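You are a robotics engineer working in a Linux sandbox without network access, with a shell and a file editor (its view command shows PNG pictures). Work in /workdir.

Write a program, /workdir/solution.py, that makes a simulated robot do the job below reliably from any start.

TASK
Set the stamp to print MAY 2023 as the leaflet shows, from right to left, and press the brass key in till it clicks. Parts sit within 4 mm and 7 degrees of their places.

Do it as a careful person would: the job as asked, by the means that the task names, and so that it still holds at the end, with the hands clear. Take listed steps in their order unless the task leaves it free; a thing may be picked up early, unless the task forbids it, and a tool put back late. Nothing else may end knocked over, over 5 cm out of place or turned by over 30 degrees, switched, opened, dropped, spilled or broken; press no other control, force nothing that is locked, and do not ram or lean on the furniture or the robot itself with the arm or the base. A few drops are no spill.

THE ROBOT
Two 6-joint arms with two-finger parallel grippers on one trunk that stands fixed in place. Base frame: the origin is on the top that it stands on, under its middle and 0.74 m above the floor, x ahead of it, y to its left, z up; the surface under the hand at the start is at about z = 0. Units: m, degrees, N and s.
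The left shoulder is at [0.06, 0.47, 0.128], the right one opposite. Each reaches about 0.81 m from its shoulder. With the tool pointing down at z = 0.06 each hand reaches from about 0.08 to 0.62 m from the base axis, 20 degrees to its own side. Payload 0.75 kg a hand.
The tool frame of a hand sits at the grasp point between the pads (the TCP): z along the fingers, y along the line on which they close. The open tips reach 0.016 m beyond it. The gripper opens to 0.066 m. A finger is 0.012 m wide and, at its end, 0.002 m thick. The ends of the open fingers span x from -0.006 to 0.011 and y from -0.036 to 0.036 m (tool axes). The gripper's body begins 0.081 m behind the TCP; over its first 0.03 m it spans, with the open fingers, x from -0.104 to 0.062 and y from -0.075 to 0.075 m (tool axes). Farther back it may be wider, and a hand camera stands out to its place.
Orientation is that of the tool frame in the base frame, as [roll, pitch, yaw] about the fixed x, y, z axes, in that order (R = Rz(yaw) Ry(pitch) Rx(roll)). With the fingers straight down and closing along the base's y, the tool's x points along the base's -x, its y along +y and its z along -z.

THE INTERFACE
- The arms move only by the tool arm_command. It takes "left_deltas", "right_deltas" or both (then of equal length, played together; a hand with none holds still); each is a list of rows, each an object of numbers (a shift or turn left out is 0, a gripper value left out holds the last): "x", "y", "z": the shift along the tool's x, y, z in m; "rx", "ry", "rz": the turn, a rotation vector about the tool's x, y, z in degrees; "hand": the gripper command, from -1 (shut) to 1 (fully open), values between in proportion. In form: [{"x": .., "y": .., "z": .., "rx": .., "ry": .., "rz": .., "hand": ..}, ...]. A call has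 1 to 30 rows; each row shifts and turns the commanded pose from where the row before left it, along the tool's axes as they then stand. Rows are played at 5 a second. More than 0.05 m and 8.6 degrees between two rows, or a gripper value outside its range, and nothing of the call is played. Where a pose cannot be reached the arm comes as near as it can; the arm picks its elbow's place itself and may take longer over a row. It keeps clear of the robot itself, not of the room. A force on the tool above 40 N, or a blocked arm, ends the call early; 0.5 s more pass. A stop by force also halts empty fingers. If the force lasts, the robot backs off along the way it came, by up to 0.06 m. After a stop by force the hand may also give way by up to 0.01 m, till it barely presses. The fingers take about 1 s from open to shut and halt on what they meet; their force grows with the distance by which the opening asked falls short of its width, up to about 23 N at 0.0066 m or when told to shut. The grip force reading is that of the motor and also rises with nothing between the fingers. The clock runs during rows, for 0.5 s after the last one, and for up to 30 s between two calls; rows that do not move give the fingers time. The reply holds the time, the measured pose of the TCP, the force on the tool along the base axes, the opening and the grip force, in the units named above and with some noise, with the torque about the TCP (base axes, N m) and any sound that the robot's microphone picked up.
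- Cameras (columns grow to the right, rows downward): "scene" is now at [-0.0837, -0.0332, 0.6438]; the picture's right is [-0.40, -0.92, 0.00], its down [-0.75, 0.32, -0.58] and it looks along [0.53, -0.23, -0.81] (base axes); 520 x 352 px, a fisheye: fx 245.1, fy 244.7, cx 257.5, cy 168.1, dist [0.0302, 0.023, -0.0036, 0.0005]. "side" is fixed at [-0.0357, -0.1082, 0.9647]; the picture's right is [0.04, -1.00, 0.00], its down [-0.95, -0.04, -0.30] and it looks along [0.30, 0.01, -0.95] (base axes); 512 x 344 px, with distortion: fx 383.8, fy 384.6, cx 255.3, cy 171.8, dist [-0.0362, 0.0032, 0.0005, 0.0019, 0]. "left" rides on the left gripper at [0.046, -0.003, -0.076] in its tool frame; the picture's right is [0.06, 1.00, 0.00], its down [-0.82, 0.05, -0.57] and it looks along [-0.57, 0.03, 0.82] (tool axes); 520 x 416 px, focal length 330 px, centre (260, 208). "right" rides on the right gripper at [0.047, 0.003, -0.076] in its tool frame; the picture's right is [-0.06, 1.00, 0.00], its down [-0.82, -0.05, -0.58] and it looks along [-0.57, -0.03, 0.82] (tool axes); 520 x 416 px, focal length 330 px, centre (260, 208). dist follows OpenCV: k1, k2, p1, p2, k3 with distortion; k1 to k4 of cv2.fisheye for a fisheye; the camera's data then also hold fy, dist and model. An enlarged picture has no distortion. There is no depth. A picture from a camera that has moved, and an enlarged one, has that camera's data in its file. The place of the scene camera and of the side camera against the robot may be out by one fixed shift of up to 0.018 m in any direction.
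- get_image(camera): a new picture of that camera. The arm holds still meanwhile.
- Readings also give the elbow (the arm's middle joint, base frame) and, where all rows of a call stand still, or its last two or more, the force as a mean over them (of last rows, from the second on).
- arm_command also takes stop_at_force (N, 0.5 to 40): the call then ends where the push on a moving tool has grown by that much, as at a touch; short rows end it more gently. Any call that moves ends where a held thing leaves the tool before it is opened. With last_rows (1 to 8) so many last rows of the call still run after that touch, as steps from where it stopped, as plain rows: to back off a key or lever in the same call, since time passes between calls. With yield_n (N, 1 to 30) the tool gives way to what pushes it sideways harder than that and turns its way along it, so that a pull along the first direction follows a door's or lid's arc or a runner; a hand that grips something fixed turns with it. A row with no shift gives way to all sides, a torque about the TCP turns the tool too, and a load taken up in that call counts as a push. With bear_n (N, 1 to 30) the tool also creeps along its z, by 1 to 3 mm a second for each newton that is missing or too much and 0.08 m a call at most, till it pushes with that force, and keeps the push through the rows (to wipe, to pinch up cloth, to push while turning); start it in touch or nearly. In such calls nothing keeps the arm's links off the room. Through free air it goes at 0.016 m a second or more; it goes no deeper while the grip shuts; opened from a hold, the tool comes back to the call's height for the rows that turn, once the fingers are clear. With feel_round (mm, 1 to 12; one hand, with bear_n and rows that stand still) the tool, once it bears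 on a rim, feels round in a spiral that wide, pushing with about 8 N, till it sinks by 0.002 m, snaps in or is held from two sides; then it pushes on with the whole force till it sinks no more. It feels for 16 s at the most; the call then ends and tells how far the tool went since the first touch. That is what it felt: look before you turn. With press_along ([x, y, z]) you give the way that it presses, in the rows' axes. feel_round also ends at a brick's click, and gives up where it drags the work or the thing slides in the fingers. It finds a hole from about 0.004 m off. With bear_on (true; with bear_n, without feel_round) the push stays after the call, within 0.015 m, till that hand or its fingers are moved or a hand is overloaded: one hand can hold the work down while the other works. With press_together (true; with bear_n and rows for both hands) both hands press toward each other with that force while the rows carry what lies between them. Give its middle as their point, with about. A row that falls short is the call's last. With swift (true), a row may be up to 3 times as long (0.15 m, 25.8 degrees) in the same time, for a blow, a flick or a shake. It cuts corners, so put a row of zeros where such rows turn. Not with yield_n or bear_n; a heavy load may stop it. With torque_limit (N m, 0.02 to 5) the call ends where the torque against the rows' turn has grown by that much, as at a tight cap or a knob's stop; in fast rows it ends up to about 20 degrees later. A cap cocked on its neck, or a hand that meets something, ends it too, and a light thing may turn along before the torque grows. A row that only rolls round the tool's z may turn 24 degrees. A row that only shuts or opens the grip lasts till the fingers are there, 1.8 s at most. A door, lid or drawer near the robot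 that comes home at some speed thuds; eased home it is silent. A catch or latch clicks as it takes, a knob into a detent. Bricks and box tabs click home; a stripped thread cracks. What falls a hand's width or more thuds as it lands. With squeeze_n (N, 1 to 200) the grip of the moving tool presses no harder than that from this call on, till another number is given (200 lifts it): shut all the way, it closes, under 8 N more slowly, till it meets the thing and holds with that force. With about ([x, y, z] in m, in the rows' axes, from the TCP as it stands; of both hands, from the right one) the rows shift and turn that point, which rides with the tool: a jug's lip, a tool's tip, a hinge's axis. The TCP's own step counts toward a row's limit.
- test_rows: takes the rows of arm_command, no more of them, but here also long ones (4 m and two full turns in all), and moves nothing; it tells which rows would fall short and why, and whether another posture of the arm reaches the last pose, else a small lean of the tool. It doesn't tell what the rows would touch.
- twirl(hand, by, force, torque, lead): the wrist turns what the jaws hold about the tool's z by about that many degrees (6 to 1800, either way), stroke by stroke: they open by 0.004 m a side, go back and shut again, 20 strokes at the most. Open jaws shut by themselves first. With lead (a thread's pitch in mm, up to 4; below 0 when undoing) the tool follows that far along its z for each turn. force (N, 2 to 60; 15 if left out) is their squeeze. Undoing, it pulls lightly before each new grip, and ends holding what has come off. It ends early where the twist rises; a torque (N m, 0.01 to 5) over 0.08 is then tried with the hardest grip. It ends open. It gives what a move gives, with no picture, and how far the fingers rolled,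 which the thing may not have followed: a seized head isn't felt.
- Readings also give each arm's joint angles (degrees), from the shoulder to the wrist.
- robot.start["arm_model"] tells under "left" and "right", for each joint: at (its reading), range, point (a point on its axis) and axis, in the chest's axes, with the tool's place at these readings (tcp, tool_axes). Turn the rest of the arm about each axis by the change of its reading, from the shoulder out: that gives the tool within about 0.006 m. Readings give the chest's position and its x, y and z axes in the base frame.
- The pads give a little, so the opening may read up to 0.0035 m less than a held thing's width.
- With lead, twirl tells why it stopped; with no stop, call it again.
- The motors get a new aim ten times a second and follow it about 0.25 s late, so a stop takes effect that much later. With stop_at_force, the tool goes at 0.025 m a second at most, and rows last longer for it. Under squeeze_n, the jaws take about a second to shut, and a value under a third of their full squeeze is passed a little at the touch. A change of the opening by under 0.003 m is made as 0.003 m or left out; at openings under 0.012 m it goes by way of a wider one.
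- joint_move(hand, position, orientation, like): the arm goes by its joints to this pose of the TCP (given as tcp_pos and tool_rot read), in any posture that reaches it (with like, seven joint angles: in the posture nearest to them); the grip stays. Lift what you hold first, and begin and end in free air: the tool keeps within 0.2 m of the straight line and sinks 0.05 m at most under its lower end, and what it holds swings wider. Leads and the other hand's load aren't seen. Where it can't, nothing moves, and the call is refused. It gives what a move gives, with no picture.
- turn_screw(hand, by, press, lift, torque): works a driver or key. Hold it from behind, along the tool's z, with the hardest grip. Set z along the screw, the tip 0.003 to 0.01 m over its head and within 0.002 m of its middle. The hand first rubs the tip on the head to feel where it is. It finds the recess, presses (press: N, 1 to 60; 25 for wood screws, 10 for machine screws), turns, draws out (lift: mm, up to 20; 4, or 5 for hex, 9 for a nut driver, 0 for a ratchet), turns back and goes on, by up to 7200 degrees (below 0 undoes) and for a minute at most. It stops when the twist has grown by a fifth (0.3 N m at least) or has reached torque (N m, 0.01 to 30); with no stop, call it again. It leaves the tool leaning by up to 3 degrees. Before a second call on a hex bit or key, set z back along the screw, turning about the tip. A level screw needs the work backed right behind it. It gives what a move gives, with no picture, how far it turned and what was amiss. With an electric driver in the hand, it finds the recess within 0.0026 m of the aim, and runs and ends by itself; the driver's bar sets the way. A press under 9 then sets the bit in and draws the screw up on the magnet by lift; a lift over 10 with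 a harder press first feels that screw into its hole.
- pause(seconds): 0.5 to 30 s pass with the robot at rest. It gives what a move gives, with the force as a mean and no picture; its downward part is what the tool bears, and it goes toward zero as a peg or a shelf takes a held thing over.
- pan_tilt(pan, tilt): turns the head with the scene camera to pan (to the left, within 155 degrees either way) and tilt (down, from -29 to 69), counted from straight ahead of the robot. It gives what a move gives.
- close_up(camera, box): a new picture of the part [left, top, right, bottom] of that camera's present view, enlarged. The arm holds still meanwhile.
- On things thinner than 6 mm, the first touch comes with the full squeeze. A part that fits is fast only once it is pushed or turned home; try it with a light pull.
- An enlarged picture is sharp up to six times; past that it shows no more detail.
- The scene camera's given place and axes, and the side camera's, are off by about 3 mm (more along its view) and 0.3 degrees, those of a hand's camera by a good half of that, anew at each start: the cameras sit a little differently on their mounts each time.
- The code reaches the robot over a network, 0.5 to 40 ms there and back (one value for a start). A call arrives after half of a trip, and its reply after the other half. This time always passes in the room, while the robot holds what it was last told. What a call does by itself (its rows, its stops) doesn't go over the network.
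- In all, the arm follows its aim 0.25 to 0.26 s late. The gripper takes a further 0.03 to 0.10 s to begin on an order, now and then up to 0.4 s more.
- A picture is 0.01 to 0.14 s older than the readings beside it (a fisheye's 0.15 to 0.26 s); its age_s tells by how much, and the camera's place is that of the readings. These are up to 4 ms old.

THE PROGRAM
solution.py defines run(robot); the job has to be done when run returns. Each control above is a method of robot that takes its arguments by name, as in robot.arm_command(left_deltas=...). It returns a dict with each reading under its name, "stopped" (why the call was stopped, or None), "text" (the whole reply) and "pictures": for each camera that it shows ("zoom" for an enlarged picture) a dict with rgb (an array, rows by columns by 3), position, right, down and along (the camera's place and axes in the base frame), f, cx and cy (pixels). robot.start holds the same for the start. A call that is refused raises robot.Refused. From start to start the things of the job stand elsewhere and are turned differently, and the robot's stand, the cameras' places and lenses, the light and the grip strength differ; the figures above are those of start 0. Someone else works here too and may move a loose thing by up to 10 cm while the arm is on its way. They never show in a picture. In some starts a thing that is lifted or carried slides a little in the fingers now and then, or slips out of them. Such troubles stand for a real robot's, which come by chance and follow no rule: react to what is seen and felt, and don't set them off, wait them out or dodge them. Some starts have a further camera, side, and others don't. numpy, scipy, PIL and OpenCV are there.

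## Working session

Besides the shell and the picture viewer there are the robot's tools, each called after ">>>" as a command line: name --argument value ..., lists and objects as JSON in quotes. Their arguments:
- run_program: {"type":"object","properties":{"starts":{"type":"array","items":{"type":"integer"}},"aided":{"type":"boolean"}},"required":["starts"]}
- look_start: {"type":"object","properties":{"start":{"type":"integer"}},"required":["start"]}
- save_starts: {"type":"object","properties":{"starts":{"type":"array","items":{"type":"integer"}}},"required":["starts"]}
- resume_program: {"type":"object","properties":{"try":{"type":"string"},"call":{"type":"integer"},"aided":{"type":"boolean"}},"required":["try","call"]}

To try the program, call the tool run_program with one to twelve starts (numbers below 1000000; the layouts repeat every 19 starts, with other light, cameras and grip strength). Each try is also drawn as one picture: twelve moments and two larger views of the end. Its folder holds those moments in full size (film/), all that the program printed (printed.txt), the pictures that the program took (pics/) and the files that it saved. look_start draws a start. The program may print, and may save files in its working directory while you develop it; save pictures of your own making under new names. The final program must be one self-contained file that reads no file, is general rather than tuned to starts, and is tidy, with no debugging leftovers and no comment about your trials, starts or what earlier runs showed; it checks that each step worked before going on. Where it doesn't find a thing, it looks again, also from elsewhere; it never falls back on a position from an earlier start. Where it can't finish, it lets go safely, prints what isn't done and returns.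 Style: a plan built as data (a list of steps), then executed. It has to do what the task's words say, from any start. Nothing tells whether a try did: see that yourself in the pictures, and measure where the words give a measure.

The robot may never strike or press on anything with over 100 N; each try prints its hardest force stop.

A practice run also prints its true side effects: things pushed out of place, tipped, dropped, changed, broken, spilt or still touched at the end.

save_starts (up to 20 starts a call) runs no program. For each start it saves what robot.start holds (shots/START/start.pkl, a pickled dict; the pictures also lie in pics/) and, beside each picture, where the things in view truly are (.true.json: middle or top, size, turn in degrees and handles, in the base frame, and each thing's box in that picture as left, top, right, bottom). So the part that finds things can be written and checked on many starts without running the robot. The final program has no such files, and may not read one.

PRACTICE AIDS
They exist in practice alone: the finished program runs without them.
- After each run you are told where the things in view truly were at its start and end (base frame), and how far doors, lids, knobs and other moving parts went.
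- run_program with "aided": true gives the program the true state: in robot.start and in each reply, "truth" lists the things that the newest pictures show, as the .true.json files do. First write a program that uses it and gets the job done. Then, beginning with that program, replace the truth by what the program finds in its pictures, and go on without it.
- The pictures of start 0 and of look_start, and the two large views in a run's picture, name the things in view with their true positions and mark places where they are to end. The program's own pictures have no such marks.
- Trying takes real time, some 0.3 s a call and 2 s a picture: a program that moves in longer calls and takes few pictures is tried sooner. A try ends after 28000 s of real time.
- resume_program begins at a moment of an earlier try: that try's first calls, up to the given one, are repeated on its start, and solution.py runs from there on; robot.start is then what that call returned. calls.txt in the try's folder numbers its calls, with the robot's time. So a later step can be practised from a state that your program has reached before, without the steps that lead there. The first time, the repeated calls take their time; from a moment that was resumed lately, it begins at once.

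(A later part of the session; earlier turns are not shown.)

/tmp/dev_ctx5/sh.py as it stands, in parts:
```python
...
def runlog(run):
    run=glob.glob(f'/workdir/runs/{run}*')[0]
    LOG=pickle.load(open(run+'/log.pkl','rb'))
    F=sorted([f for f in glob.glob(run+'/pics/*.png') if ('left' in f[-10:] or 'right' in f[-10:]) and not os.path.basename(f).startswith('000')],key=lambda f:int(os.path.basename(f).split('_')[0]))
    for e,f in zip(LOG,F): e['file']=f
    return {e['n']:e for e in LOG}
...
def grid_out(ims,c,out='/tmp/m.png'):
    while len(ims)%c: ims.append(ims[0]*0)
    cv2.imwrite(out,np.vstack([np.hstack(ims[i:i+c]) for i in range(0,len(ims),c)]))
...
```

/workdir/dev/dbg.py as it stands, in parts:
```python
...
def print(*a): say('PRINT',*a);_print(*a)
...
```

```bash
cd /workdir/dev; cat p8_job.py
```

```text
# ---------------------------------------------------------------- the job

NEAR_TILES = [(x, y) for x in (0.125, -0.065) for y in (0.27, 0.09, -0.09, -0.27)]
FAR_TILES = [(0.3, y) for y in (0.36, 0.18, 0, -0.18, -0.36)] + [(x, y) for x in (0.125, -0.065) for y in (0.45, -0.45)]
# Where a hand looks to learn its errors: the point (y toward its own side), and the camera's heading and slope.
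CALIBRATION_VIEWS = [((0.0, 0.03), 90, 20), ((0.04, 0.03), 20, 40), ((0.05, 0.06), -50, 15),
                     ((0.09, 0.22), -80, 40), ((0.0, 0.22), 170, 25), ((0.0, 0.05), 130, 45)]


class Failure(Exception):
    """The job cannot be finished."""


class Listener:
    """The robot, with a note of what its microphone picks up in any call."""

    def __init__(self, robot):
        self.robot, self.start, self.sounds = robot, robot.start, ""

    def __getattr__(self, control):
        def call(**arguments):
            reply = getattr(self.robot, control)(**arguments)
            self.sounds += str(reply.get("heard", ""))
            return reply
        return call

    @property
    def clicked(self):
        return "snap" in self.sounds or "click" in self.sounds


def sight_lines(arm, tips, point):
    """The directions in which the camera sees a point from these poses of the tip."""
    return unit(point - (tips @ inverse(arm.fingers))[:, :3, 3])


class Job:
    def __init__(self, robot):
        self.robot = Listener(robot)
        self.arms = [Arm(self.robot, "right"), Arm(self.robot, "left")]
        self.active = None      # the arm at work; the other one is at rest
        self.held = None        # the part in its fingers, in the frame of its tip
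        self.plan, self.may_insert = None, False        # its way to the row, and whether it was read standing upright
        self.leaflet, self.loose, self.placed = [], [], []
        self.taken = []         # places where something unseen was felt

    # What stands where

    @property
    def base(self):
        """The robot's base frame on the bench."""
        return np.mean([arm.ends(arm.errors)[0] @ inverse(arm.shoulder) for arm in self.arms], 0)

    def obstacles(self, but=None):
        parts = [part.box for part in self.loose + self.placed if part is not but]
        return [CRADLE, *HOLDER, *self.leaflet, *robot_boxes(self.base), *parts]

    def terrain(self, but=None):
        return Terrain(self.obstacles(but) + [SLATE], self.base)

    def see(self, arm, held=None):
        return arm.see([part.box for part in self.loose + self.placed], held)

    def scene_view(self, point, half=42):
        """An enlargement of the head's fisheye picture round a point of the slate's level."""
        ray = unit(carry(inverse(self.head), [*point, SLATE_TOP]))
        middle = np.array([self.lens["cx"], self.lens["cy"]]) + self.lens["f"] * np.arccos(ray[2]) * unit(ray[:2])
        middle = np.clip(middle, half, np.array(self.lens["rgb"].shape[1::-1]) - half)
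        box = [int(edge) for edge in np.r_[middle - half, middle + half]]
        return View(self.robot.close_up(camera="scene", box=box)["pictures"]["zoom"], self.head)

    def find_bench(self):
        """Finds the slate with the holder, and the leaflet behind them."""
        for arm in self.arms[::-1]:
            arm.go_by_joints(arm.rest)
        for pan, tilt in (0, 60), (-20, 52), (20, 52):
            self.robot.pan_tilt(pan=pan, tilt=tilt)
            self.lens = self.robot.get_image(camera="scene")["pictures"]["scene"]
            self.head = camera_pose(self.lens)
            overview = self.scene_view((0.28, 0.0), 160)
            self.head = inverse(find_slate(overview)) @ self.head
            views = [self.scene_view(point) for point in NEAR_TILES]
            T = align(views, np.eye(4), bench_model(), spread(15, 1), [40, 20, 10, 5, 3, 2]).T
            fit = align(views, T, bench_model(rails=True), spread(15, 1), [2, 2])
            if fit.support > 0.5:
                break
        else:
            raise Failure("the slate with the holder is not to be seen")
        self.head = inverse(fit.T) @ self.head
        for view in views + [overview]:
            view.T = self.head
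        self.tint = np.median([tint for tint in map(slate_tint, views) if tint is not None], 0)
        overview.log -= self.tint
        self.leaflet = [box for box in [find_leaflet(overview)] if box]
        base = self.head @ inverse(camera_pose(self.lens))
        middle = inverse(base)[:3, 3] * [1, 1, 0]
        for arm in self.arms:
            arm.base = spin(2, turn_vector(base[:3, :3])[2]) @ pose(-middle)

    def calibrate(self, side):
        """Lets a hand look at the bench from several sides, to learn how its readings are out."""
        arm = next(arm for arm in self.arms if arm.side == side)
        mirror = np.sign(arm.shoulder[1, 3])
        for (x, y), heading, slope in CALIBRATION_VIEWS:
            point = np.array([x, mirror * y, 0.03])
            line = (spin(2, -mirror * heading * DEG) @ spin(1, -slope * DEG))[:3, :3] @ -Z
            with contextlib.suppress(Setback):
                self.look_at(arm, point, 0.115, lambda tips: 8 * (1 - sight_lines(arm, tips, point) @ line) - 3 * tips[:, 2, 2])
        if len(arm.sightings) < 3 or arm.tint is None or not arm.fingers_seen:
            raise Failure(f"the {side} hand's camera does not find the bench and the fingers")

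    def survey(self, tiles=NEAR_TILES):
        """Finds the loose parts with the head's camera."""
        self.use(None)
        views = [self.scene_view(point) for point in tiles]
        for view in views:
            view.log -= self.tint
        earlier, self.loose = self.loose, [part for part in self.loose if on_holder(part)]
        self.loose += loose_parts(views, self.obstacles())
        for part, before in itertools.product(self.loose, earlier):
            part.recall(before)

    # Moving about

    def use(self, arm):
        """Makes room for this arm by sending the other one to rest."""
        if self.active not in (None, arm):
            self.active.travel(self.active.tip_at(self.active.rest), self.terrain())
        self.active = arm

    def look_at(self, arm, point, distance, wish):
        self.use(arm)
        terrain = self.terrain()
        for tip in viewpoints(arm, point, distance, terrain, wish)[:20]:
            if arm.can_visit(tip, terrain, FULL_OPENING):
                arm.travel(tip, terrain)
                if arm.opening < FULL_OPENING - MM:
                    arm.open_to(FULL_OPENING)
                return self.see(arm)
        raise Setback(f"the {arm.side} hand has no place to look from")

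    def likeliest(self, name):
        """The loose part that is most likely the named one; the bench is searched again while there is none."""
        for tiles in (NEAR_TILES, NEAR_TILES + FAR_TILES, None):
            merits = [part.odds.get(name, -1) + 0.1 * part.upright + min(part.score - 0.35, 0) for part in self.loose]
            if merits and max(merits) > -0.3:
                return self.loose[np.argmax(merits)]
            if tiles:
                self.survey(tiles)
        raise Failure(f"no {name} is to be seen")

    def inspect(self, arm, part, near):
        """Reads a part afresh from close by, with the hand near a pose, and notes what is new round it."""
        joints = arm.joints_for(near)

        def wish(tips):
            end_on = np.abs(sight_lines(arm, tips, part.place) @ part.T[:3, 2])
            return 0.3 * np.linalg.norm(arm.joints_for(tips) - joints, axis=1) + 5 * np.maximum(0.55 - end_on, 0)
        view = self.look_at(arm, part.place, 0.085, wish)
        self.loose.remove(part)
        seen = identify(arm.zoom(view, part.place, 42 * MM), part.place, 10 * MM, self.obstacles())
        if not seen or seen.score < 0.25:
            raise Setback(f"the {part.name} is not where it was")
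        seen.recall(part)
        self.loose.append(seen)
        return seen

    # Handling a part

    @property
    def row_end(self):
        """Where the row of the parts that are set ends on the left."""
        return -CHANNEL_END + sum(part.size[1] + 0.1 * MM for part in self.placed)

    def planner(self, part):
        """Plans the way of a part to its slot: the next place of the row or, for the key, the channel's left end."""
        y = CHANNEL_END - part.size[1] / 2 if part.name == "key" else self.row_end + part.size[1] / 2
        slot = Part(part.name, pose([0, y, FLOOR + part.size[2] / 2]))
        slot.reversible = part.reversible
        return Planner(self.arms, slot, self.terrain(part), self.obstacles(part), self.taken)

    def fetch(self, name):
        """Goes to the part that seems to be the named one and, if a close look bears that out, picks it up."""
        part = self.likeliest(name)
        if not on_holder(part):
            choice = next(self.planner(part).choices(part), None)
            if choice is None:
                raise Failure(f"no hand can get at the {name}")
            part = self.inspect(choice.arm, part, part.T @ choice.grip)
        if part.name == name or not part.upright and part.odds.get(name, -1) > -0.3:
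            self.pick(part)

    def pick(self, part):
        self.plan = self.planner(part)
        for _, arm, grip, opening in itertools.islice(self.plan.choices(part), 30):
            self.use(arm)
            if arm.can_visit(part.T @ grip, self.plan.terrain, opening):
                break
        else:
            raise Failure(f"no hand can get at the {part.name}")
        arm.travel(raised(part.T @ grip), self.terrain())
        arm.open_to(opening)
        arm.settle(shifted(part.T @ grip, 30 * MM * Z), 2 * MM, 6 * MM, 6 * MM)
        view = self.see(arm)
        screens = [SLATE] + self.plan.obstacles
        part.T = fit_resting(view, part.T, part.size, screens, 1.5)
        if edge_score(view, part.T, part.size, screens) < 0.1 and not on_holder(part):
            raise Setback(f"the {part.name} is not where it was")
        arm.settle(part.T @ grip, 0.8 * MM)
        arm.open_to(0)
        width = np.abs(grip[:3, 1]) @ part.size
        felt = arm.opening + arm.give
        if abs(felt - width) > 1.6 * MM:
            arm.open_to(max(opening, felt + 5 * MM))
            self.loose.remove(part)
            raise Setback(f"the fingers did not shut on the {part.name}")
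        if part.name not in PLAIN:
            arm.give += 0.5 * (width - felt)
        elif abs(felt - width) > abs(felt + width - DEPTH - PLAIN_HEIGHT) + 0.2 * MM and not on_holder(part):
            arm.open_to(opening)
            arm.rise()
            part.reorient(turn(np.pi / 2 * Y))
            return self.pick(part)
        self.loose.remove(part)
        view = self.see(arm, Part(part.name, inverse(arm.tip) @ part.T))
        T = arm.tip @ between_pads(inverse(arm.tip) @ part.T)
        T = fit_resting(view, pose(T[:3, 3], part.T[:3, :3]), part.size, screens, 1)
        self.held = Part(part.name, between_pads(inverse(arm.tip) @ T), scored(view, part.name, T, screens).score)
        self.may_insert = part.upright
        if on_holder(part):
            arm.draw_up(16 * MM)
        arm.rise()
        self.view_held()

    def view_held(self):
        """Sees where the held part is in the fingers now. Tells whether it has slid."""
        arm, before = self.active, self.held
        view = self.see(arm, before)
        if arm.opening < 4 * MM:
            raise Setback(f"the {before.name} slipped out of the fingers")
        self.held = fit_held(view, arm.tip, before, self.obstacles())
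        slide = twist_between(before.T, self.held.T)
        return np.linalg.norm(slide[:3]) > 2 * MM or np.linalg.norm(slide[3:]) > 4 * DEG

    def put(self):
        """Takes the held part to its slot or, if this grip will not do for that, to the slate."""
        arm = self.active
        for attempt in range(6):
            grip = inverse(self.held.T)
            for T, is_slot in self.plan.targets(arm, grip, self.may_insert and attempt < 3)[:30]:
                if arm.can_visit(T @ grip, self.plan.terrain, arm.opening):
                    break
            else:
                raise Failure(f"there is no place for the {self.held.name}")
            arm.travel(raised(shifted(T @ grip, 6 * MM * is_slot * Y)), self.plan.terrain)
            (self.insert if is_slot else self.set_down)(T)
            if not self.held:
                return
            arm.rise()
        raise Failure(f"the {self.held.name} cannot be put down")

    def let_go(self, T):
        """Opens the fingers and lifts the hand. Gives the part that is left at T."""
        part, width = Part(self.held.name, T, 1.0), np.abs(self.held.T[1, :3]) @ self.held.size
        part.handled, part.reversible = True, self.plan.slot.reversible
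        self.active.open_to(width + 14 * MM)
        self.held = None
        self.active.rise()
        return part

    def set_down(self, T):
        """Sets the held part down at T, unless it has slid in the fingers or something is in the way."""
        arm = self.active
        arm.settle(shifted(T @ inverse(self.held.T), 25 * MM * Z), 3 * MM, 6 * MM, 6 * MM)
        if self.view_held():
            return
        if arm.lower(shifted(T @ inverse(self.held.T), -0.5 * MM * Z)) < 6 * MM:
            self.loose.append(self.let_go(T))
        else:
            self.taken.append(Box(T, [30 * MM] * 3))
            self.plan = self.planner(self.plan.slot)

    def insert(self, T):
        """Lowers the held part into the channel a little beside its slot at T, and slides it home."""
        arm, width = self.active, self.held.size[1]
        gap = min(3 * MM, 0.4 * (CHANNEL_END - self.row_end - width))
        entry = self.row_end + gap + width / 2 - T[1, 3]
        over = RAIL_TOP - FLOOR + 3 * MM

        def tip(left, up, ahead=0.0):
            return shifted(T, [ahead, left, up]) @ inverse(self.held.T)
        arm.settle(tip(entry + 4 * MM, over + 22 * MM), 2 * MM, 5 * MM, 5 * MM)
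        self.view_held()
        for ahead in (0, 0, 0.7 * MM, -0.7 * MM):
            if self.plan.insert_costs(arm, inverse(self.held.T)[None], 0).min() == np.inf:
                return
            arm.settle(tip(entry + 2 * MM, over + 4 * MM), 1.5 * MM, 3 * MM, 3 * MM)
            self.view_held()
            arm.settle(tip(entry, over, ahead), np.array([0.4 * MM, max(gap / 2, 0.5 * MM)]), 3 * MM, 2 * MM, tries=6)
            arm.lower(tip(entry, -0.5 * MM, ahead))
            self.view_held()
            miss = twist_between(T, arm.tip @ self.held.T)
            if miss[2] < 3.5 * MM and np.linalg.norm(miss[3:]) < 10 * DEG:
                for _ in range(3):
                    way = twist_between(arm.tip, tip(-1.5 * MM * np.sign(entry), 0))[1]
                    if way * entry < 0:
                        arm.shift(np.r_[0, way, 0, 0, 0, 0], 3 * MM)
                self.placed.append(self.let_go(T))
                self.check_last()
                return
            arm.draw_up(max(over - miss[2], 4 * MM))

    def check_last(self):
        """Looks at the part that was set last."""
        arm, part = self.active, self.placed[-1]
        view = arm.zoom(self.see(arm), part.place, 42 * MM)
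        screens = self.obstacles(part)
        return scored(view, part.name, fit_resting(view, part.T, part.size, screens, 1.5), screens)

    def recover(self):
        """Lifts the hand after a setback and, unless it still holds its part, looks the bench over."""
        if self.active:
            self.active.rise()
        if self.held and self.active.opening > 4 * MM:
            self.view_held()
        else:
            self.held = None
            self.survey()

    def set_part(self, name):
        """Brings the named part into the next place of the row."""
        count, upset = len(self.placed), False
        for _ in range(14):
            try:
                if upset:
                    self.recover()
                upset = False
                if not self.held:
                    self.fetch(name)
                if self.held:
                    self.robot.sounds = ""
                    self.put()
            except Setback as setback:
                print(f"{setback}; looking again")
                upset = True
            if len(self.placed) > count:
                return
        raise Failure(f"the {name} could not be set")

    def lock(self):
        """Presses the key in. Its ends look alike but it latches only one way up: if it does not click, it is turned over."""
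        for _ in range(4):
            for _ in range(2):
                if not self.robot.clicked:
                    with contextlib.suppress(Setback):
                        self.press_key()
            if self.robot.clicked:
                return
            print("The key does not click; turning it over")
            key = self.placed.pop()
            key.reorient(turn(np.pi * X) if key.T[2, 2] > 0 else np.eye(3))
            key.reversible = False
            self.loose.append(key)
            self.set_part("key")
        raise Failure("the key does not click")

    def press_key(self):
        """Pushes on the key with the shut fingertips, harder and harder, till it clicks."""
        block, key = self.placed[-2:]
        tips = shifted(HAND_POSES.reshape(-1, 4, 4), key.place + key.size[2] / 2 * Z)
        room = block.box.distance(carry(tips, finger_points(0, (0, 3, 6, 9)))).min(-1)
        terrain = self.terrain()
        costs = np.array([hand_costs(arm, tips, terrain) + 0.2 * np.linalg.norm(arm.joints_for(tips) - arm.joints, axis=1)
                          for arm in self.arms]) + penalty(room, 1 * MM, 3.5 * MM) + 20 * (1 + tips[:, 2, 2])
        for k, i in zip(*np.unravel_index(np.argsort(costs, None)[:20], costs.shape)):
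            arm, tip = self.arms[k], tips[i]
            self.use(arm)
            if arm.can_visit(tip, terrain, 0):
                break
        else:
            raise Failure("no hand can get at the key")
        arm.travel(raised(tip), terrain)
        arm.open_to(0)
        arm.settle(shifted(tip, 14 * MM * Z), 1.5 * MM, 4 * MM, 4 * MM)
        self.see(arm)
        arm.settle(shifted(tip, 4 * MM * Z), 0.8 * MM, 3 * MM, 3 * MM)
        arm.shift(twist_between(arm.tip, shifted(tip, -2 * MM * Z)), 4 * MM)
        for _ in range(8):
            if self.robot.clicked or arm.force[2] > 26:
                break
            arm.bear(2.5, tip)
        arm.follow([arm.joints - SAG], 6 * MM)
        arm.rise()
        arm.open_to(FULL_OPENING)
        self.check_last()

    def finish(self):
        """Sets down what is still held and takes the hands away."""
        if self.held:
            self.may_insert = False
            self.put()
        if self.active:
            self.active.rise()
        self.use(None)


def between_pads(T):
    """The pose of a part in the tip frame as the shutting fingers leave it: midway and square between them."""
    axis = T[:3, :3] @ AXES[np.argmax(AXES @ T[1, :3])]
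    return nudged(T, np.r_[0, -T[1, 3], 0, np.cross(axis, Y)])


PLAN = [
    ("find the holder", Job.find_bench),
    ("calibrate the left hand", Job.calibrate, "left"),
    ("calibrate the right hand", Job.calibrate, "right"),
    ("find the parts", Job.survey),
    *((f"set the {name}", Job.set_part, name) for name in ROW),
    ("press the key in", Job.lock),
    ("take the hands away", Job.finish),
]


def run(robot):
    job = Job(robot)
    for number, (title, step, *arguments) in enumerate(PLAN):
        try:
            step(job, *arguments)
        except (Failure, Setback, robot.Refused) as trouble:
            print(f"Stopped: {trouble}. Not done: {', '.join(title for title, *_ in PLAN[number:])}.")
            with contextlib.suppress(Failure, Setback, robot.Refused):
                job.finish()
            return
    print("The stamp is set to MAY 2023 and locked.")
```

```bash
cd /workdir/dev; cat dbg.py build.py ed.py hv.py sh.py
```

```text
import pickle,time,traceback,resource
np.set_printoptions(precision=1,suppress=True,linewidth=200)
U6=np.array([1000]*3+[57.3]*3);LOG=[];MOVES=[];STATE={'n':0,'t':0,'truth':None,'holder':None};OUT=open('dbg.txt','w')
_print=print;CAP=1500
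def say(*a): _print(f"[{STATE['t']:.0f}s #{STATE['n']}]",*a,file=OUT,flush=True)
def print(*a): say('PRINT',*a);_print(*a)
NAMES={'letter m':'M','letter a':'A','letter y':'Y','figure two':'2','figure zero':'0','figure three':'3','letter j':'J','letter n':'N','letter u':'U','figure four':'4','blank spacer':'spacer','locking key':'key'}
def true_of(name,near):
    c=[(np.array(t['centre'])-STATE['holder'],t) for t in STATE['truth'] or [] if NAMES.get(t['name'].replace(' block',''))==name and STATE['holder'] is not None]
    if not c: return ''
    p,t=min(c,key=lambda x:np.linalg.norm(x[0]-near))
    return f"ERR {(near-p+[0,0,0 if name in PLAIN or t.get('tilt',0)>45 else .0006])*1e3} tilt {t.get('tilt')} yaw {t.get('yaw')}"
class Spy:
    def __init__(s,r): s._r=r
    def __getattr__(s,k):
        f=getattr(s._r,k)
        if k in('start','Refused'): return f
        def g(**kw):
            if STATE['n']>CAP: raise SystemError('call cap')
            r=f(**kw);STATE['n']+=1;STATE['t']=r.get('t',STATE['t'])
            if r.get('truth'):
                STATE['truth']=r['truth']
                for t in r['truth']:
                    if t['name']=='type holder': STATE['holder']=np.array(t['centre'])*[1,1,0]
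                    if 'four' in t['name'] and STATE['holder'] is None: STATE['holder']=np.array(t['centre'])*[1,1,0]-[.03,.235,0]
            if r.get('stopped'): say('STOPPED',r['stopped'])
            if k!='test_rows' and 'out of reach' in r['text']: say('SHORT',[l for l in r['text'].split('\n') if 'out of reach' in l][0][-110:])
            if k=='joint_move' and STATE['n']>2: say('RESYNC')
            if r.get('heard'): say('HEARD',k,r['heard'])
            return r
        return g
def wrap(owner,name,after):
    f=getattr(owner,name) if owner else globals()[name]
    def g(*a,**k):
        n=STATE['n'];r=f(*a,**k);after(r,n,*a,**k);return r
    g.__name__=name
    if owner: setattr(owner,name,g)
    else: globals()[name]=g
def _see(v,n,arm,screens=(),held=None):
    LOG.append(dict(n=STATE['n'],side=arm.side,T=v.T,tip=arm.tip,opening=arm.opening,held=held and (held.name,held.T),score=held and held.score,tint=arm.tint,screens=[(b.T,b.half) for b in screens],truth=STATE['truth'],holder=STATE['holder']))
def _zoom(v,n,arm,view,point,r): LOG[-1].setdefault('zooms',[]).append((v.T,v.f,v.centre,point))
def _loc(f,n,view,cov,screens):
    d=twist_between(view.T,inverse(f.T)@view.T)*U6
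    if 0<f.support<.6 or abs(d[:3]).max()>2: say('  locate',round(f.support,2),d)
def _settle(ok,n,arm,goal,*a,**k):
    if STATE['n']-n>5: say('  settle',STATE['n']-n,twist_between(arm.tip,goal)*U6)
def _ins(p,n,job,arm,part,near): say('inspect',arm.side,part.name,'->',p.name,round(p.score,2),'up',p.T[2,:3],p.place*1e3,'moved',(p.place-part.place)*1e3,{k:round(float(v),2) for k,v in p.odds.items() if -.4<v<0},true_of(p.name,p.place))
def _held(p,n,view,tip,held,screens):
    w=tip@p.T;LOG[-1]['fit']=p.T
    say('  held',p.name,f'{held.score:.2f}>{p.score:.2f}','slid',(twist_between(held.T,p.T)*U6)[[0,1,2,4]],'at',w[:3,3]*1e3,'lean',round(np.arctan2(tip[2,0],-tip[2,2])/DEG),true_of(p.name,w[:3,3]))
def _open(r,n,arm,o):
    if o==0: say('  shut',arm.side,arm.opening,arm.reply[arm.side+'_grasp_force'])
def _follow(r,n,arm,*a): MOVES.append(dict(n=STATE['n'],t=STATE['t'],side=arm.side,aim=arm.aim,joints=arm.joints,tip=arm.tip,cmd=arm.tip_at(arm.aim+SAG),force=arm.force))
wrap(Arm,'see',_see);wrap(Arm,'zoom',_zoom);wrap(None,'locate_bench',_loc);wrap(Arm,'settle',_settle);wrap(Job,'inspect',_ins);wrap(None,'fit_held',_held);wrap(Arm,'open_to',_open);wrap(Arm,'follow',_follow)
wrap(Arm,'bear',lambda r,n,arm,f,goal:say('  bear',twist_between(goal,arm.tip)*U6,'F',arm.force))
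wrap(Arm,'lower',lambda r,n,arm,goal:say('  lower',STATE['n']-n,twist_between(goal,arm.tip)*U6,'F',arm.force))
wrap(Arm,'can_visit',lambda ok,n,arm,goal,*a:ok or say('  cannot visit',arm.joints_for(goal)/DEG))
wrap(Job,'check_last',lambda p,n,job:say('CHECK',p.name,round(p.score,2),twist_between(job.slot_at(p.name),p.T)*U6 if hasattr(job,'slot_at') else twist_between(job.placed[-1].T,p.T)*U6,true_of(p.name,p.place)))
wrap(Job,'survey',lambda r,n,job,*a:say('survey',' '.join(f'{p.name}{"" if p.upright else "~"}({p.place[0]*1e3:.0f},{p.place[1]*1e3:.0f}|{p.score:.2f})' for p in job.loose)))
wrap(Job,'calibrate',lambda r,n,job,side:say('calibrated',side,job.active.errors[:6]/DEG,job.active.errors[6:12]*U6,twist_between(inverse(job.active.mounts[0])@TIP,job.active.fingers)*U6))
PLAN=[(t,getattr(Job,f.__name__),*a) for t,f,*a in PLAN]
_run=run
def run(robot):
    t=time.time()
    try: _run(Spy(robot))
    finally:
        pickle.dump(LOG,open('log.pkl','wb'));pickle.dump(MOVES,open('moves.pkl','wb'));print('sim',round(STATE['t']),'calls',STATE['n'],'real',round(time.time()-t),'cpu',round(time.process_time()),'MB',resource.getrusage(0).ru_maxrss//1024)
import glob,sys
src=''.join(open(f).read() for f in sorted(glob.glob('/workdir/dev/p[0-9]_*.py')))
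for f in sys.argv[1:]: src+='\n\n'+open('/workdir/dev/'+f).read()
open('/workdir/solution.py','w').write(src)
compile(src,'solution.py','exec')
def sub(f,a,b):
    s=open(f).read(); assert s.count(a)==1,(f,a[:60],s.count(a)); open(f,'w').write(s.replace(a,b))
def swap(f,start,end,new):
    """replace from start marker up to (not including) end marker"""
    s=open(f).read(); assert s.count(start)==1,(f,start,s.count(start)); i=s.index(start); j=s.index(end,i+1) if end else len(s)
    open(f,'w').write(s[:i]+new+s[j:])
from sh import *
ims=[]
for spec in sys.argv[1:]:
    r,ns=spec.split(':');L=runlog(r)
    for a in map(int,ns.split(',')):
        e=L[min(L,key=lambda n:abs(n-a))]; v=view_of(e); im=pic(v,2)
        if e.get('held'): draw_box(im,v,e['tip']@e['held'][1],SIZES[e['held'][0]],(0,0,255),r=14,s=2)
        if e.get('fit') is not None: draw_box(im,v,e['tip']@e['fit'],SIZES[e['held'][0]],r=14,s=2)
        ims.append(text(im[170:500,350:690].copy(),str(e['n'])))
grid_out(ims,int(os.environ.get('C',4)))
# usage: sh.py run n1 n2 ... : montage of the hand pictures with the held fit drawn
from lib import *
import glob
def runlog(run):
    run=glob.glob(f'/workdir/runs/{run}*')[0]
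    LOG=pickle.load(open(run+'/log.pkl','rb'))
    F=sorted([f for f in glob.glob(run+'/pics/*.png') if ('left' in f[-10:] or 'right' in f[-10:]) and not os.path.basename(f).startswith('000')],key=lambda f:int(os.path.basename(f).split('_')[0]))
    for e,f in zip(LOG,F): e['file']=f
    return {e['n']:e for e in LOG}
def view_of(e):
    v=View(load(e['file']),e['T']); hide_fingers(v,e['tip'],e['opening'])
    if e['tint'] is not None: v.log-=e['tint']
    return v
def grid_out(ims,c,out='/tmp/m.png'):
    while len(ims)%c: ims.append(ims[0]*0)
    cv2.imwrite(out,np.vstack([np.hstack(ims[i:i+c]) for i in range(0,len(ims),c)]))
if __name__=='__main__':
    L=runlog(sys.argv[1]);ims=[]
    for a in sys.argv[2:]:
        e=L[min(L,key=lambda n:abs(n-int(a)))]; v=view_of(e); im=pic(v,1)
        if e.get('fit') is not None and not os.environ.get('RAW'): draw_box(im,v,e['tip']@e['fit'],SIZES[e['held'][0]],r=8)
        if not os.environ.get('FULL'): im=cv2.resize(im[60:340,110:410],None,fx=1.4,fy=1.4,interpolation=cv2.INTER_CUBIC)
        ims.append(text(im,str(e['n'])))
    grid_out(ims,int(os.environ.get('C',3)))
```

```bash
cd /workdir/runs; ls | tail -20; awk '/#5[2-9][0-9]\]/' 029_start43/dbg.txt | cut -c1-220; grep -h -E "STOPPED|slipped" 02[4-9]*/dbg.txt | cut -c1-200; grep -l -E "left the tool|slipped" 0*/dbg.txt
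```

```text
025_start2
025_start3
025_start6
025_start7
025_start9
026_start2
026_start9
027_start20
027_start22
027_start24
027_start25
027_start28
027_start40
028_start24
029_start23
029_start32
029_start33
029_start35
029_start36
029_start43
[660s #520] inspect right key -> key 0.71 up [-0. -0. -1.] [91.   0.7 24.5] moved [1.  0.7 0. ] {} ERR [-0.  -0.3 -0.5] tilt 180 yaw -75.0
[675s #529]   shut right 0.0187 33.0
[678s #532]   held key 0.30>0.51 slid [-0.   0.   0.1 -0.6] at [ 90.5  -0.5 100. ] lean -5 ERR [ 0.5 -0.5 -0. ] tilt 179 yaw -75.0
[685s #536]   held key 0.51>0.38 slid [ 0.1 -0.2  0.6  0.1] at [ 1.4 64.  77.3] lean -5 ERR [-0.6 -0.  -0.7] tilt 180 yaw 90.0
[688s #538]   held key 0.38>0.41 slid [0.  0.1 0.  0.1] at [ 0.2 61.1 65.1] lean -5 ERR [ 0.2  0.1 -0.9] tilt 180 yaw 90.0
[693s #544]   settle 6 [-0.4 -0.6  1.4 -0.3  0.2  0. ]
[697s #547]   lower 3 [-0.7 -1.3  0.2 -0.4  0.3 -0.1] F [-4.  -7.6 -0.3]
[697s #548]   held key 0.41>0.22 slid [ 0.4 -0.  -5.6 -9.4] at [-0.1 58.3 49.6] lean -5 ERR [-0.1  1.3  4.6] tilt 180 yaw 90.0
[710s #558]   held key 0.22>0.52 slid [-0.7 -0.   5.6  8.4] at [91.4 -0.8 45.6] lean 5 ERR [ 0.4  0.2 -0.4] tilt 170 yaw 75.0
[717s #563]   held key 0.52>0.34 slid [ 0.  -0.1 -0.  -0.1] at [ 0.1 63.6 77.6] lean -4 ERR [ 0.1  0.6 -0.4] tilt 179 yaw 90.0
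[727s #569]   settle 6 [-0.2  0.6  0.3  0.5 -0.2  0.2]
[727s #570]   held key 0.34>0.30 slid [-0.  -0.1 -0.4  0.3] at [ 0.5 60.4 62.3] lean -4 ERR [-0.5 -0.6 -0.7] tilt 178 yaw 90.0
[733s #576]   settle 6 [ 0.2 -0.2 -1.5 -0.2  0.   0. ]
[736s #579]   lower 3 [ 0.5  2.1 11.1  0.8 -0.3 -0.1] F [ 0.   1.6 12.8]
[736s #580]   held key 0.30>0.38 slid [-0.1  0.  -0.5  2.5] at [ 1.2 61.  55.7] lean -3 ERR [ 0.2 -0.  -0.3] tilt 179 yaw 90.0
[746s #587]   held key 0.38>0.42 slid [-0.1 -0.  -0.6 -5.9] at [ 0.5 60.3 62.5] lean -6 ERR [-0.5  0.3 -0.5] tilt 176 yaw 90.0
[754s #593]   settle 6 [ 0.   1.5 -1.  -0.2  0.  -0.1]
[758s #596]   lower 3 [ 1.6  1.4 12.5  0.7 -0.4 -0.2] F [-1.7 -3.9  9.6]
[758s #597]   held key 0.42>0.30 slid [ 0.  -0.1 -0.2 -0.7] at [ 1.8 60.2 56.4] lean 0 ERR [-0.2  0.2  0.4] tilt 180 yaw 90.0
[314s #250] STOPPED stopped in row 3 (right hand): the force on the tool passed its limit at 41 N (the readings are from after the stop); the commanded pose is now the measured one
[224s #179] STOPPED stopped in row 2 (right hand): the force on the tool passed its limit at 42 N (the readings are from after the stop); the commanded pose is now the measured one
[222s #184] STOPPED stopped in row 3 (left hand): the force on the tool passed its limit at 41 N (the readings are from after the stop); the commanded pose is now the measured one
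[233s #195] STOPPED stopped in row 3 (left hand): the force on the tool passed its limit at 40 N (the readings are from after the stop); the commanded pose is now the measured one
[327s #202] STOPPED stopped in row 11 (right hand): the force on the tool passed its limit at 40 N (the readings are from after the stop); the commanded pose is now the measured one
[406s #320] STOPPED stopped in row 3 (left hand): the force on the tool passed its limit at 40 N (the readings are from after the stop); the commanded pose is now the measured one
[87s #63] STOPPED stopped in row 8 (right hand): the arm was blocked (upper arm on something outside); the commanded pose is now the measured one
[106s #77] STOPPED stopped in row 8 (right hand): the arm was blocked (upper arm on something outside); the commanded pose is now the measured one
[122s #91] STOPPED stopped in row 8 (right hand): the arm was blocked (upper arm on something outside); the commanded pose is now the measured one
[147s #105] STOPPED stopped in row 8 (right hand): the arm was blocked (upper arm on something outside); the commanded pose is now the measured one
[171s #119] STOPPED stopped in row 8 (right hand): the arm was blocked (upper arm on something outside); the commanded pose is now the measured one
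[195s #133] STOPPED stopped in row 8 (right hand): the arm was blocked (upper arm on something outside); the commanded pose is now the measured one
[218s #147] STOPPED stopped in row 8 (right hand): the arm was blocked (upper arm on something outside); the commanded pose is now the measured one
[237s #161] STOPPED stopped in row 8 (right hand): the arm was blocked (upper arm on something outside); the commanded pose is now the measured one
[258s #175] STOPPED stopped in row 8 (right hand): the arm was blocked (upper arm on something outside); the commanded pose is now the measured one
[279s #189] STOPPED stopped in row 8 (right hand): the arm was blocked (upper arm on something outside); the commanded pose is now the measured one
[301s #203] STOPPED stopped in row 8 (right hand): the arm was blocked (upper arm on something outside); the commanded pose is now the measured one
[323s #217] STOPPED stopped in row 8 (right hand): the arm was blocked (upper arm on something outside); the commanded pose is now the measured one
[345s #231] STOPPED stopped in row 8 (right hand): the arm was blocked (upper arm on something outside); the commanded pose is now the measured one
[368s #245] STOPPED stopped in row 8 (right hand): the arm was blocked (upper arm on something outside); the commanded pose is now the measured one
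[1248s #955] STOPPED stopped in row 7 (right hand): the held thing left the tool; the commanded pose is now the measured one
029_start43/dbg.txt
```

```bash
cd /workdir/runs; tail -22 029_start33/dbg.txt | cut -c1-260; cat ../dev/lib.py ../dev/sv.py
```

```text
[351s #260]   held Y 1.06>1.04 slid [-0.  -0.2 -0.   0.2] at [ 88.7   2.1 108.3] lean -50 ERR [-0.3  0.1  0.3] tilt 90 yaw -147.0
[361s #265]   held Y 1.04>0.78 slid [ 0.4  0.1 -0.4  0.6] at [90.8 -0.7 53.1] lean 39 ERR [-0.2 -0.7 -0.3] tilt 1 yaw 120.0
[369s #271]   lower 6 [ 0.3  0.4 -0.1 -0.1 -0.1  0. ] F [0.4 0.1 3.8]
[380s #278] inspect right Y -> Y 1.15 up [0. 0. 1.] [90.4 -0.5 26.4] moved [ 0.4 -0.5  0. ] {} ERR [ 0.4 -0.5  0. ] tilt 0 yaw 120.0
[391s #287]   shut right 0.019 21.1
[393s #290]   held Y 0.63>0.69 slid [-0.  -0.2  0.3 -0.5] at [ 88.9  -1.8 105.3] lean 0 ERR [-0.1 -0.8 -0.1] tilt 1 yaw 121.0
[401s #294]   held Y 0.69>0.81 slid [0.  0.  0.2 0.5] at [  1.  -13.8  84.3] lean 0 ERR [-0.   0.2 -0.1] tilt 1 yaw -90.0
[402s #296]   held Y 0.81>0.86 slid [ 0.  -0.1  0.  -0. ] at [ -0.5 -14.4  66.5] lean 0 ERR [-0.5 -0.4  0.1] tilt 1 yaw -90.0
[413s #305]   lower 4 [ 0.1  0.3  0.2 -0.1  0.1  0. ] F [0.9 1.4 7.5]
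[413s #306]   held Y 0.86>0.84 slid [-0.   0.  -0.1 -0.2] at [ -0.1 -17.4  46.3] lean 0 ERR [-0.1 -0.4 -0.1] tilt 1 yaw -90.0
[420s #313] CHECK Y 1.4 [-0.3 -0.  -0.  -0.1  0.   0.4] ERR [-0.3 -0.1 -0. ] tilt 0 yaw -90.0
[428s #318] inspect right spacer -> spacer 0.69 up [-0.  0.  1.] [ 72.1 102.2  24.5] moved [-0.   0.1 -0. ] {} ERR [ 0.1  0.2 -0.5] tilt 0 yaw 97.0
[439s #327]   shut right 0.019 20.7
[441s #330]   held spacer 0.50>0.42 slid [-0.   0.  -0.1 -0.1] at [ 71.8 103.5 110.5] lean -4 ERR [-0.2 -0.5  0.5] tilt 0 yaw 97.0
[452s #335]   held spacer 0.42>0.40 slid [ 0.  -0.   0.3 -0.8] at [91.  -1.2 50.6] lean -5 ERR [-0.  -0.2 -0.4] tilt 0 yaw -90.0
[459s #341]   lower 6 [-0.2  0.6  0.1  0.1 -0.1  0.1] F [1.9 5.1 9. ]
[466s #348] PRINT the spacer is not where it was; looking again
[471s #358] survey N(30,-180|1.26) 4(30,236|0.90) U(-30,235|1.18) J(90,-180|0.84) 3~(178,157|0.46) Y~(76,-285|0.45) key~(-7,-312|0.79) Y~(-96,181|0.46) 2~(162,-78|0.46)
[471s #366] survey 4(30,236|0.85) N(30,-180|1.26) U(-30,235|1.18) J(90,-180|0.84) 3~(178,157|0.47) Y~(76,-285|0.47) key~(-7,-312|0.80) Y~(-96,181|0.47) 2~(162,-78|0.45)
[471s #383] survey 4(30,236|0.86) N(30,-180|1.26) U(-30,235|1.17) J(90,-180|0.85) 3~(178,157|0.47) Y~(76,-285|0.46) key~(-7,-312|0.79) Y~(-96,181|0.46) 2~(162,-78|0.46)
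[471s #383] PRINT Stopped: no spacer is to be seen. Not done: set the spacer, set the 2, set the 0, set the 2, set the 3, set the key, press the key in, take the hands away.
[471s #383] PRINT sim 471 calls 383 real 834 cpu 146 MB 390
import glob as _g,pickle,os,sys,time
from util import load,data,mont,bgr
for _f in sorted(_g.glob('/workdir/dev/p[0-9]_*.py')): exec(compile(open(_f).read(),_f,'exec'))
np.set_printoptions(precision=2,suppress=True,linewidth=170)
U6=np.array([1000]*3+[57.3]*3)
RUNS=['010_start14','010_start17','010_start2','013_start0','013_start7','013_start9']
def holder_of(d): return np.r_[np.array([t for t in d['truth'] if 'four' in t['name']][0]['centre'])[:2]-[0.03,0.235],0]
def tiles_of(d):
    V=[View(e['pic']) for e in d['D'] if e['tag']=='tile'];T=pose(holder_of(d))
    f=align(V,T,bench_model(),spread(15,1),[40,20,10,5,3,2]);f=align(V,f.T,bench_model(rails=True),spread(15,1),[2,2])
    for v in V: v.T=inverse(f.T)@v.T
    return V,f
def dots(im,P,col=(0,255,0),s=1,r=14):
    for p in np.reshape(P,(-1,2)):
        if abs(p).max()<5000: cv2.circle(im,tuple(np.round(((p+.5)*s-.5)*16).astype(int)),r,col,-1,cv2.LINE_AA,4)
    return im
def pic(v,s=1): return cv2.resize(v.rgb[:,:,::-1],None,fx=s,fy=s,interpolation=cv2.INTER_CUBIC).copy()
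NAMES={'letter m':'M','letter a':'A','letter y':'Y','figure two':'2','figure zero':'0','figure three':'3','letter j':'J','letter n':'N','letter u':'U','figure four':'4','blank spacer':'spacer','locking key':'key'}
def name_of(t):
    for k,v in NAMES.items():
        if t['name'].startswith(k): return v
def draw_box(im,v,T,size,col=(0,255,0),s=1,r=10): return dots(im,v.trace(T,*box_model(np.array(size))(v,T))[2],col,s,r)
def crop(v,point,boxes,n=200,mm=32):
    c=v.project(point);s=n/2/(mm*MM*v.f/v.depth(point));M=np.c_[np.eye(2)*s,n/2-c*s]
    im=cv2.warpAffine(v.rgb[:,:,::-1].copy(),M,(n,n),flags=cv2.INTER_CUBIC)
    for T,size,col in boxes: dots(im,v.trace(T,*box_model(np.array(size))(v,T))[2]*s+M[:,2],col,r=9)
    return im
def text(im,t,y=12): cv2.putText(im,t,(2,y),0,.42,(0,0,0),3);cv2.putText(im,t,(2,y),0,.42,(255,255,255),1);return im
# replay find_bench + first survey of runs; compare with the layout's truth
from lib import *
import lib,glob,json,fb
from multiprocessing import Pool
def truth(s):
    T={}
    for f in sorted(glob.glob(f'/workdir/shots/{s%19}/pics/*.true.json')):
        d=json.load(open(f))
        for t in (d if isinstance(d,list) else d['things']): T[(t['name'],tuple(t['centre']))]=t
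    h=([np.array(t['centre'][:2])-[.03,.235] for t in T.values() if 'four' in t['name']]+[t['centre'][:2] for t in T.values() if 'type holder' in t['name']])[0]
    return [(name_of(t),np.array(t['centre'])-[*h,0],t.get('tilt',0)) for t in T.values() if name_of(t)]
def setup(run):
    j,v=fb.bench(run);j.loose=[];j.placed=[];j.active=None
    base=j.head@inverse(camera_pose(j.lens))
    Job.base=property(lambda s:base)
    return j
def one(run):
    j=setup(run);t=time.time();j.survey();t=time.time()-t
    out=[];left=list(j.loose)
    for n,p,tilt in truth(int(run.split('start')[1])):
        c=[q for q in left if np.linalg.norm(q.place-p)<.012]
        if not c: out.append(f'MISS {n}{"~" if tilt>30 else ""}({p[0]*1e3:.0f},{p[1]*1e3:.0f})');continue
        q=c[0];left.remove(q)
        if q.name!=n and (tilt<30 or q.odds.get(n,-1)<-.25): out.append(f'{n}{"~" if tilt>30 else ""}as{q.name}({p[0]*1e3:.0f},{p[1]*1e3:.0f}|{q.score:.2f},{q.odds.get(n,-9):.2f})')
    out+=[f'FALSE {q.name}({q.place[0]*1e3:.0f},{q.place[1]*1e3:.0f}|{q.score:.2f})' for q in left]
    return f'{run} L{int(run.split("start")[1])%19} {t:.0f}s '+' '.join(out)
if __name__=='__main__':
    runs=[os.path.basename(r) for a in sys.argv[1:] for r in sorted(glob.glob(f'/workdir/runs/{a}*')) if os.path.exists(r+'/dbg.txt') and 'survey' in open(r+'/dbg.txt').read()]
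    with Pool(2) as P:
        for l in P.imap(one,runs): print(l,flush=True)
```

```bash
cd /workdir/dev; cat fb.py sv2.py util.py; ls ../runs/029_start33/pics | tail -45 | tr '\n' ' '
```

```text
# replay find_bench from a run's pictures; draw the leaflet box on the overview
from lib import *
import glob
class Fake:
    def __init__(s,run):
        s.F=sorted(glob.glob(run+'/pics/*.png'));s.F=[f for f in s.F if not os.path.basename(f).startswith('000') and ('zoom' in f or 'scene' in f)];s.i=0
    def nxt(s,k):
        p=load(s.F[s.i]);s.i+=1;return {'pictures':{k:p}}
    def pan_tilt(s,**k): pass
    def get_image(s,**k): return s.nxt('scene')
    def close_up(s,**k): return s.nxt('zoom')
def bench(run):
    run=glob.glob(f'/workdir/runs/{run}*')[0]
    j=Job.__new__(Job);j.robot=Fake(run);j.arms=[]
    keep={}
    import lib
    f=lib.find_leaflet
    def g(v): keep['v']=v;return f(v)
    lib.find_leaflet=g
    try: j.find_bench()
    finally: lib.find_leaflet=f
    return j,keep['v']
if __name__=='__main__':
    ims=[]
    for r in sys.argv[1:]:
        j,v=bench(r);im=pic(v)
        for b in j.leaflet:
            c=b.corners();print(r,'foot',carry(b.T,np.array([[-1,-1,-1],[-1,1,-1]])*b.half)*1e3)
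            for a,e in BOX_EDGES: dots(im,v.project(carry(b.T,np.linspace(a,e,60)*b.half)))
        ims.append(im)
    cv2.imwrite('/tmp/m.png',np.hstack(ims))
from sv import *
j=setup(sys.argv[1]);views=[j.scene_view(p) for p in NEAR_TILES];ims=[];maps=[]
for k in map(int,sys.argv[2:]):
    v=views[k];v.log-=j.tint;t=stray_edges(v,j.obstacles());w=9*MM*v.f/v.depth(v.on_level(v.size/2,0));s=corner_strength(t,w)
    ims.append(pic(v));m=np.uint8(np.clip(np.dstack([(t[...,0]+t[...,3])*120]*2+[s*2500]),0,255));maps.append(text(m,f'{s.max():.3f}'))
cv2.imwrite('/tmp/m.png',np.vstack([np.hstack(ims),np.hstack(maps)]))
import json,cv2,numpy as np,glob,os,sys
from scipy.spatial.transform import Rotation as Rot
sys.path.insert(0,'/workdir')
from mont import mont
def load(path):
    d=json.load(open(path[:-4]+'.json'))
    d={k:(np.array(v,float) if isinstance(v,list) else v) for k,v in d.items()}
    d['rgb']=cv2.imread(path)[:,:,::-1].copy()
    return d
def camRt(p):
    R=np.array([p['right'],p['down'],p['along']]).T
    u,_,v=np.linalg.svd(R)
    return u@v,np.array(p['position'])
def proj(p,R,t,X):
    c=(np.asarray(X)-t)@R
    return c[...,:2]/c[...,2:]*p['f']+[p['cx'],p['cy']]
def rect(hx,hy,z,c=(0,0)):
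    P=np.array([[-hx,-hy,z],[hx,-hy,z],[hx,hy,z],[-hx,hy,z]],float);P[:,:2]+=c
    return [(P[i],P[(i+1)%4]) for i in range(4)]
def draw(im,p,R,t,segs,col=(0,255,0),s=1):
    for a,b in segs:
        X=a+np.linspace(0,1,40)[:,None]*(b-a)
        c=(X-t)@R
        X=X[c[:,2]>0.02]
        if len(X)<2: continue
        uv=(proj(p,R,t,X)+0.5)*s-0.5
        uv=np.clip(uv,-5000,5000)
        cv2.polylines(im,[np.round(uv*16).astype(np.int32)],False,col,1,cv2.LINE_AA,4)
import pickle
def data(run):
    d=pickle.load(open(f'/workdir/runs/{run}/data.pkl','rb'))
    for e in d['D']: e['pic']['rgb']=cv2.imdecode(e['pic']['rgb'],1)
    return d
def bgr(p): return p['rgb'][:,:,::-1].copy()
397_zoom.png 398_zoom.json 398_zoom.png 399_zoom.json 399_zoom.png 400_zoom.json 400_zoom.png 401_zoom.json 401_zoom.png 402_zoom.json 402_zoom.png 403_zoom.json 403_zoom.png 404_zoom.json 404_zoom.png 405_zoom.json 405_zoom.png 406_zoom.json 406_zoom.png 407_zoom.json 407_zoom.png 408_zoom.json 408_zoom.png 409_zoom.json 409_zoom.png 410_zoom.json 410_zoom.png 411_zoom.json 411_zoom.png 412_zoom.json 412_zoom.png 413_zoom.json 413_zoom.png 414_zoom.json 414_zoom.png 415_zoom.json 415_zoom.png 416_zoom.json 416_zoom.png 417_zoom.json 417_zoom.png 418_zoom.json 418_zoom.png 419_zoom.json 419_zoom.png 
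```

```bash
cd /workdir/dev; ls ../runs/029_start33/pics/*.png | xargs -n1 basename | tail -45 | tr '\n' ' '; cat > t1.py <<'E'
from sh import *
L=runlog('029_start33');e=L[347];print(e['file'],e.keys())
F=sorted(glob.glob('/workdir/runs/029_start33/pics/*.png'));i=F.index(e['file'])
z=[f for f in F[i+1:] if 'zoom' in f]
ims=[cv2.resize(cv2.imread(f),(500,500)) for f in (z[0],z[2],z[3])]
grid_out(ims,3)
E
python3 t1.py
```

```text
329_right.png 339_right.png 345_right.png 346_zoom.png 351_right.png 352_zoom.png 358_right.png 362_right.png 364_right.png 370_right.png 382_right.png 383_zoom.png 386_zoom.png 387_zoom.png 388_zoom.png 389_zoom.png 390_zoom.png 391_zoom.png 392_zoom.png 393_zoom.png 394_zoom.png 396_zoom.png 397_zoom.png 398_zoom.png 399_zoom.png 400_zoom.png 401_zoom.png 402_zoom.png 403_zoom.png 404_zoom.png 405_zoom.png 406_zoom.png 407_zoom.png 408_zoom.png 409_zoom.png 410_zoom.png 411_zoom.png 412_zoom.png 413_zoom.png 414_zoom.png 415_zoom.png 416_zoom.png 417_zoom.png 418_zoom.png 419_zoom.png /workdir/runs/029_start33/pics/382_right.png dict_keys(['n', 'side', 'T', 'tip', 'opening', 'held', 'score', 'tint', 'screens', 'truth', 'holder', 'zooms', 'file'])
```

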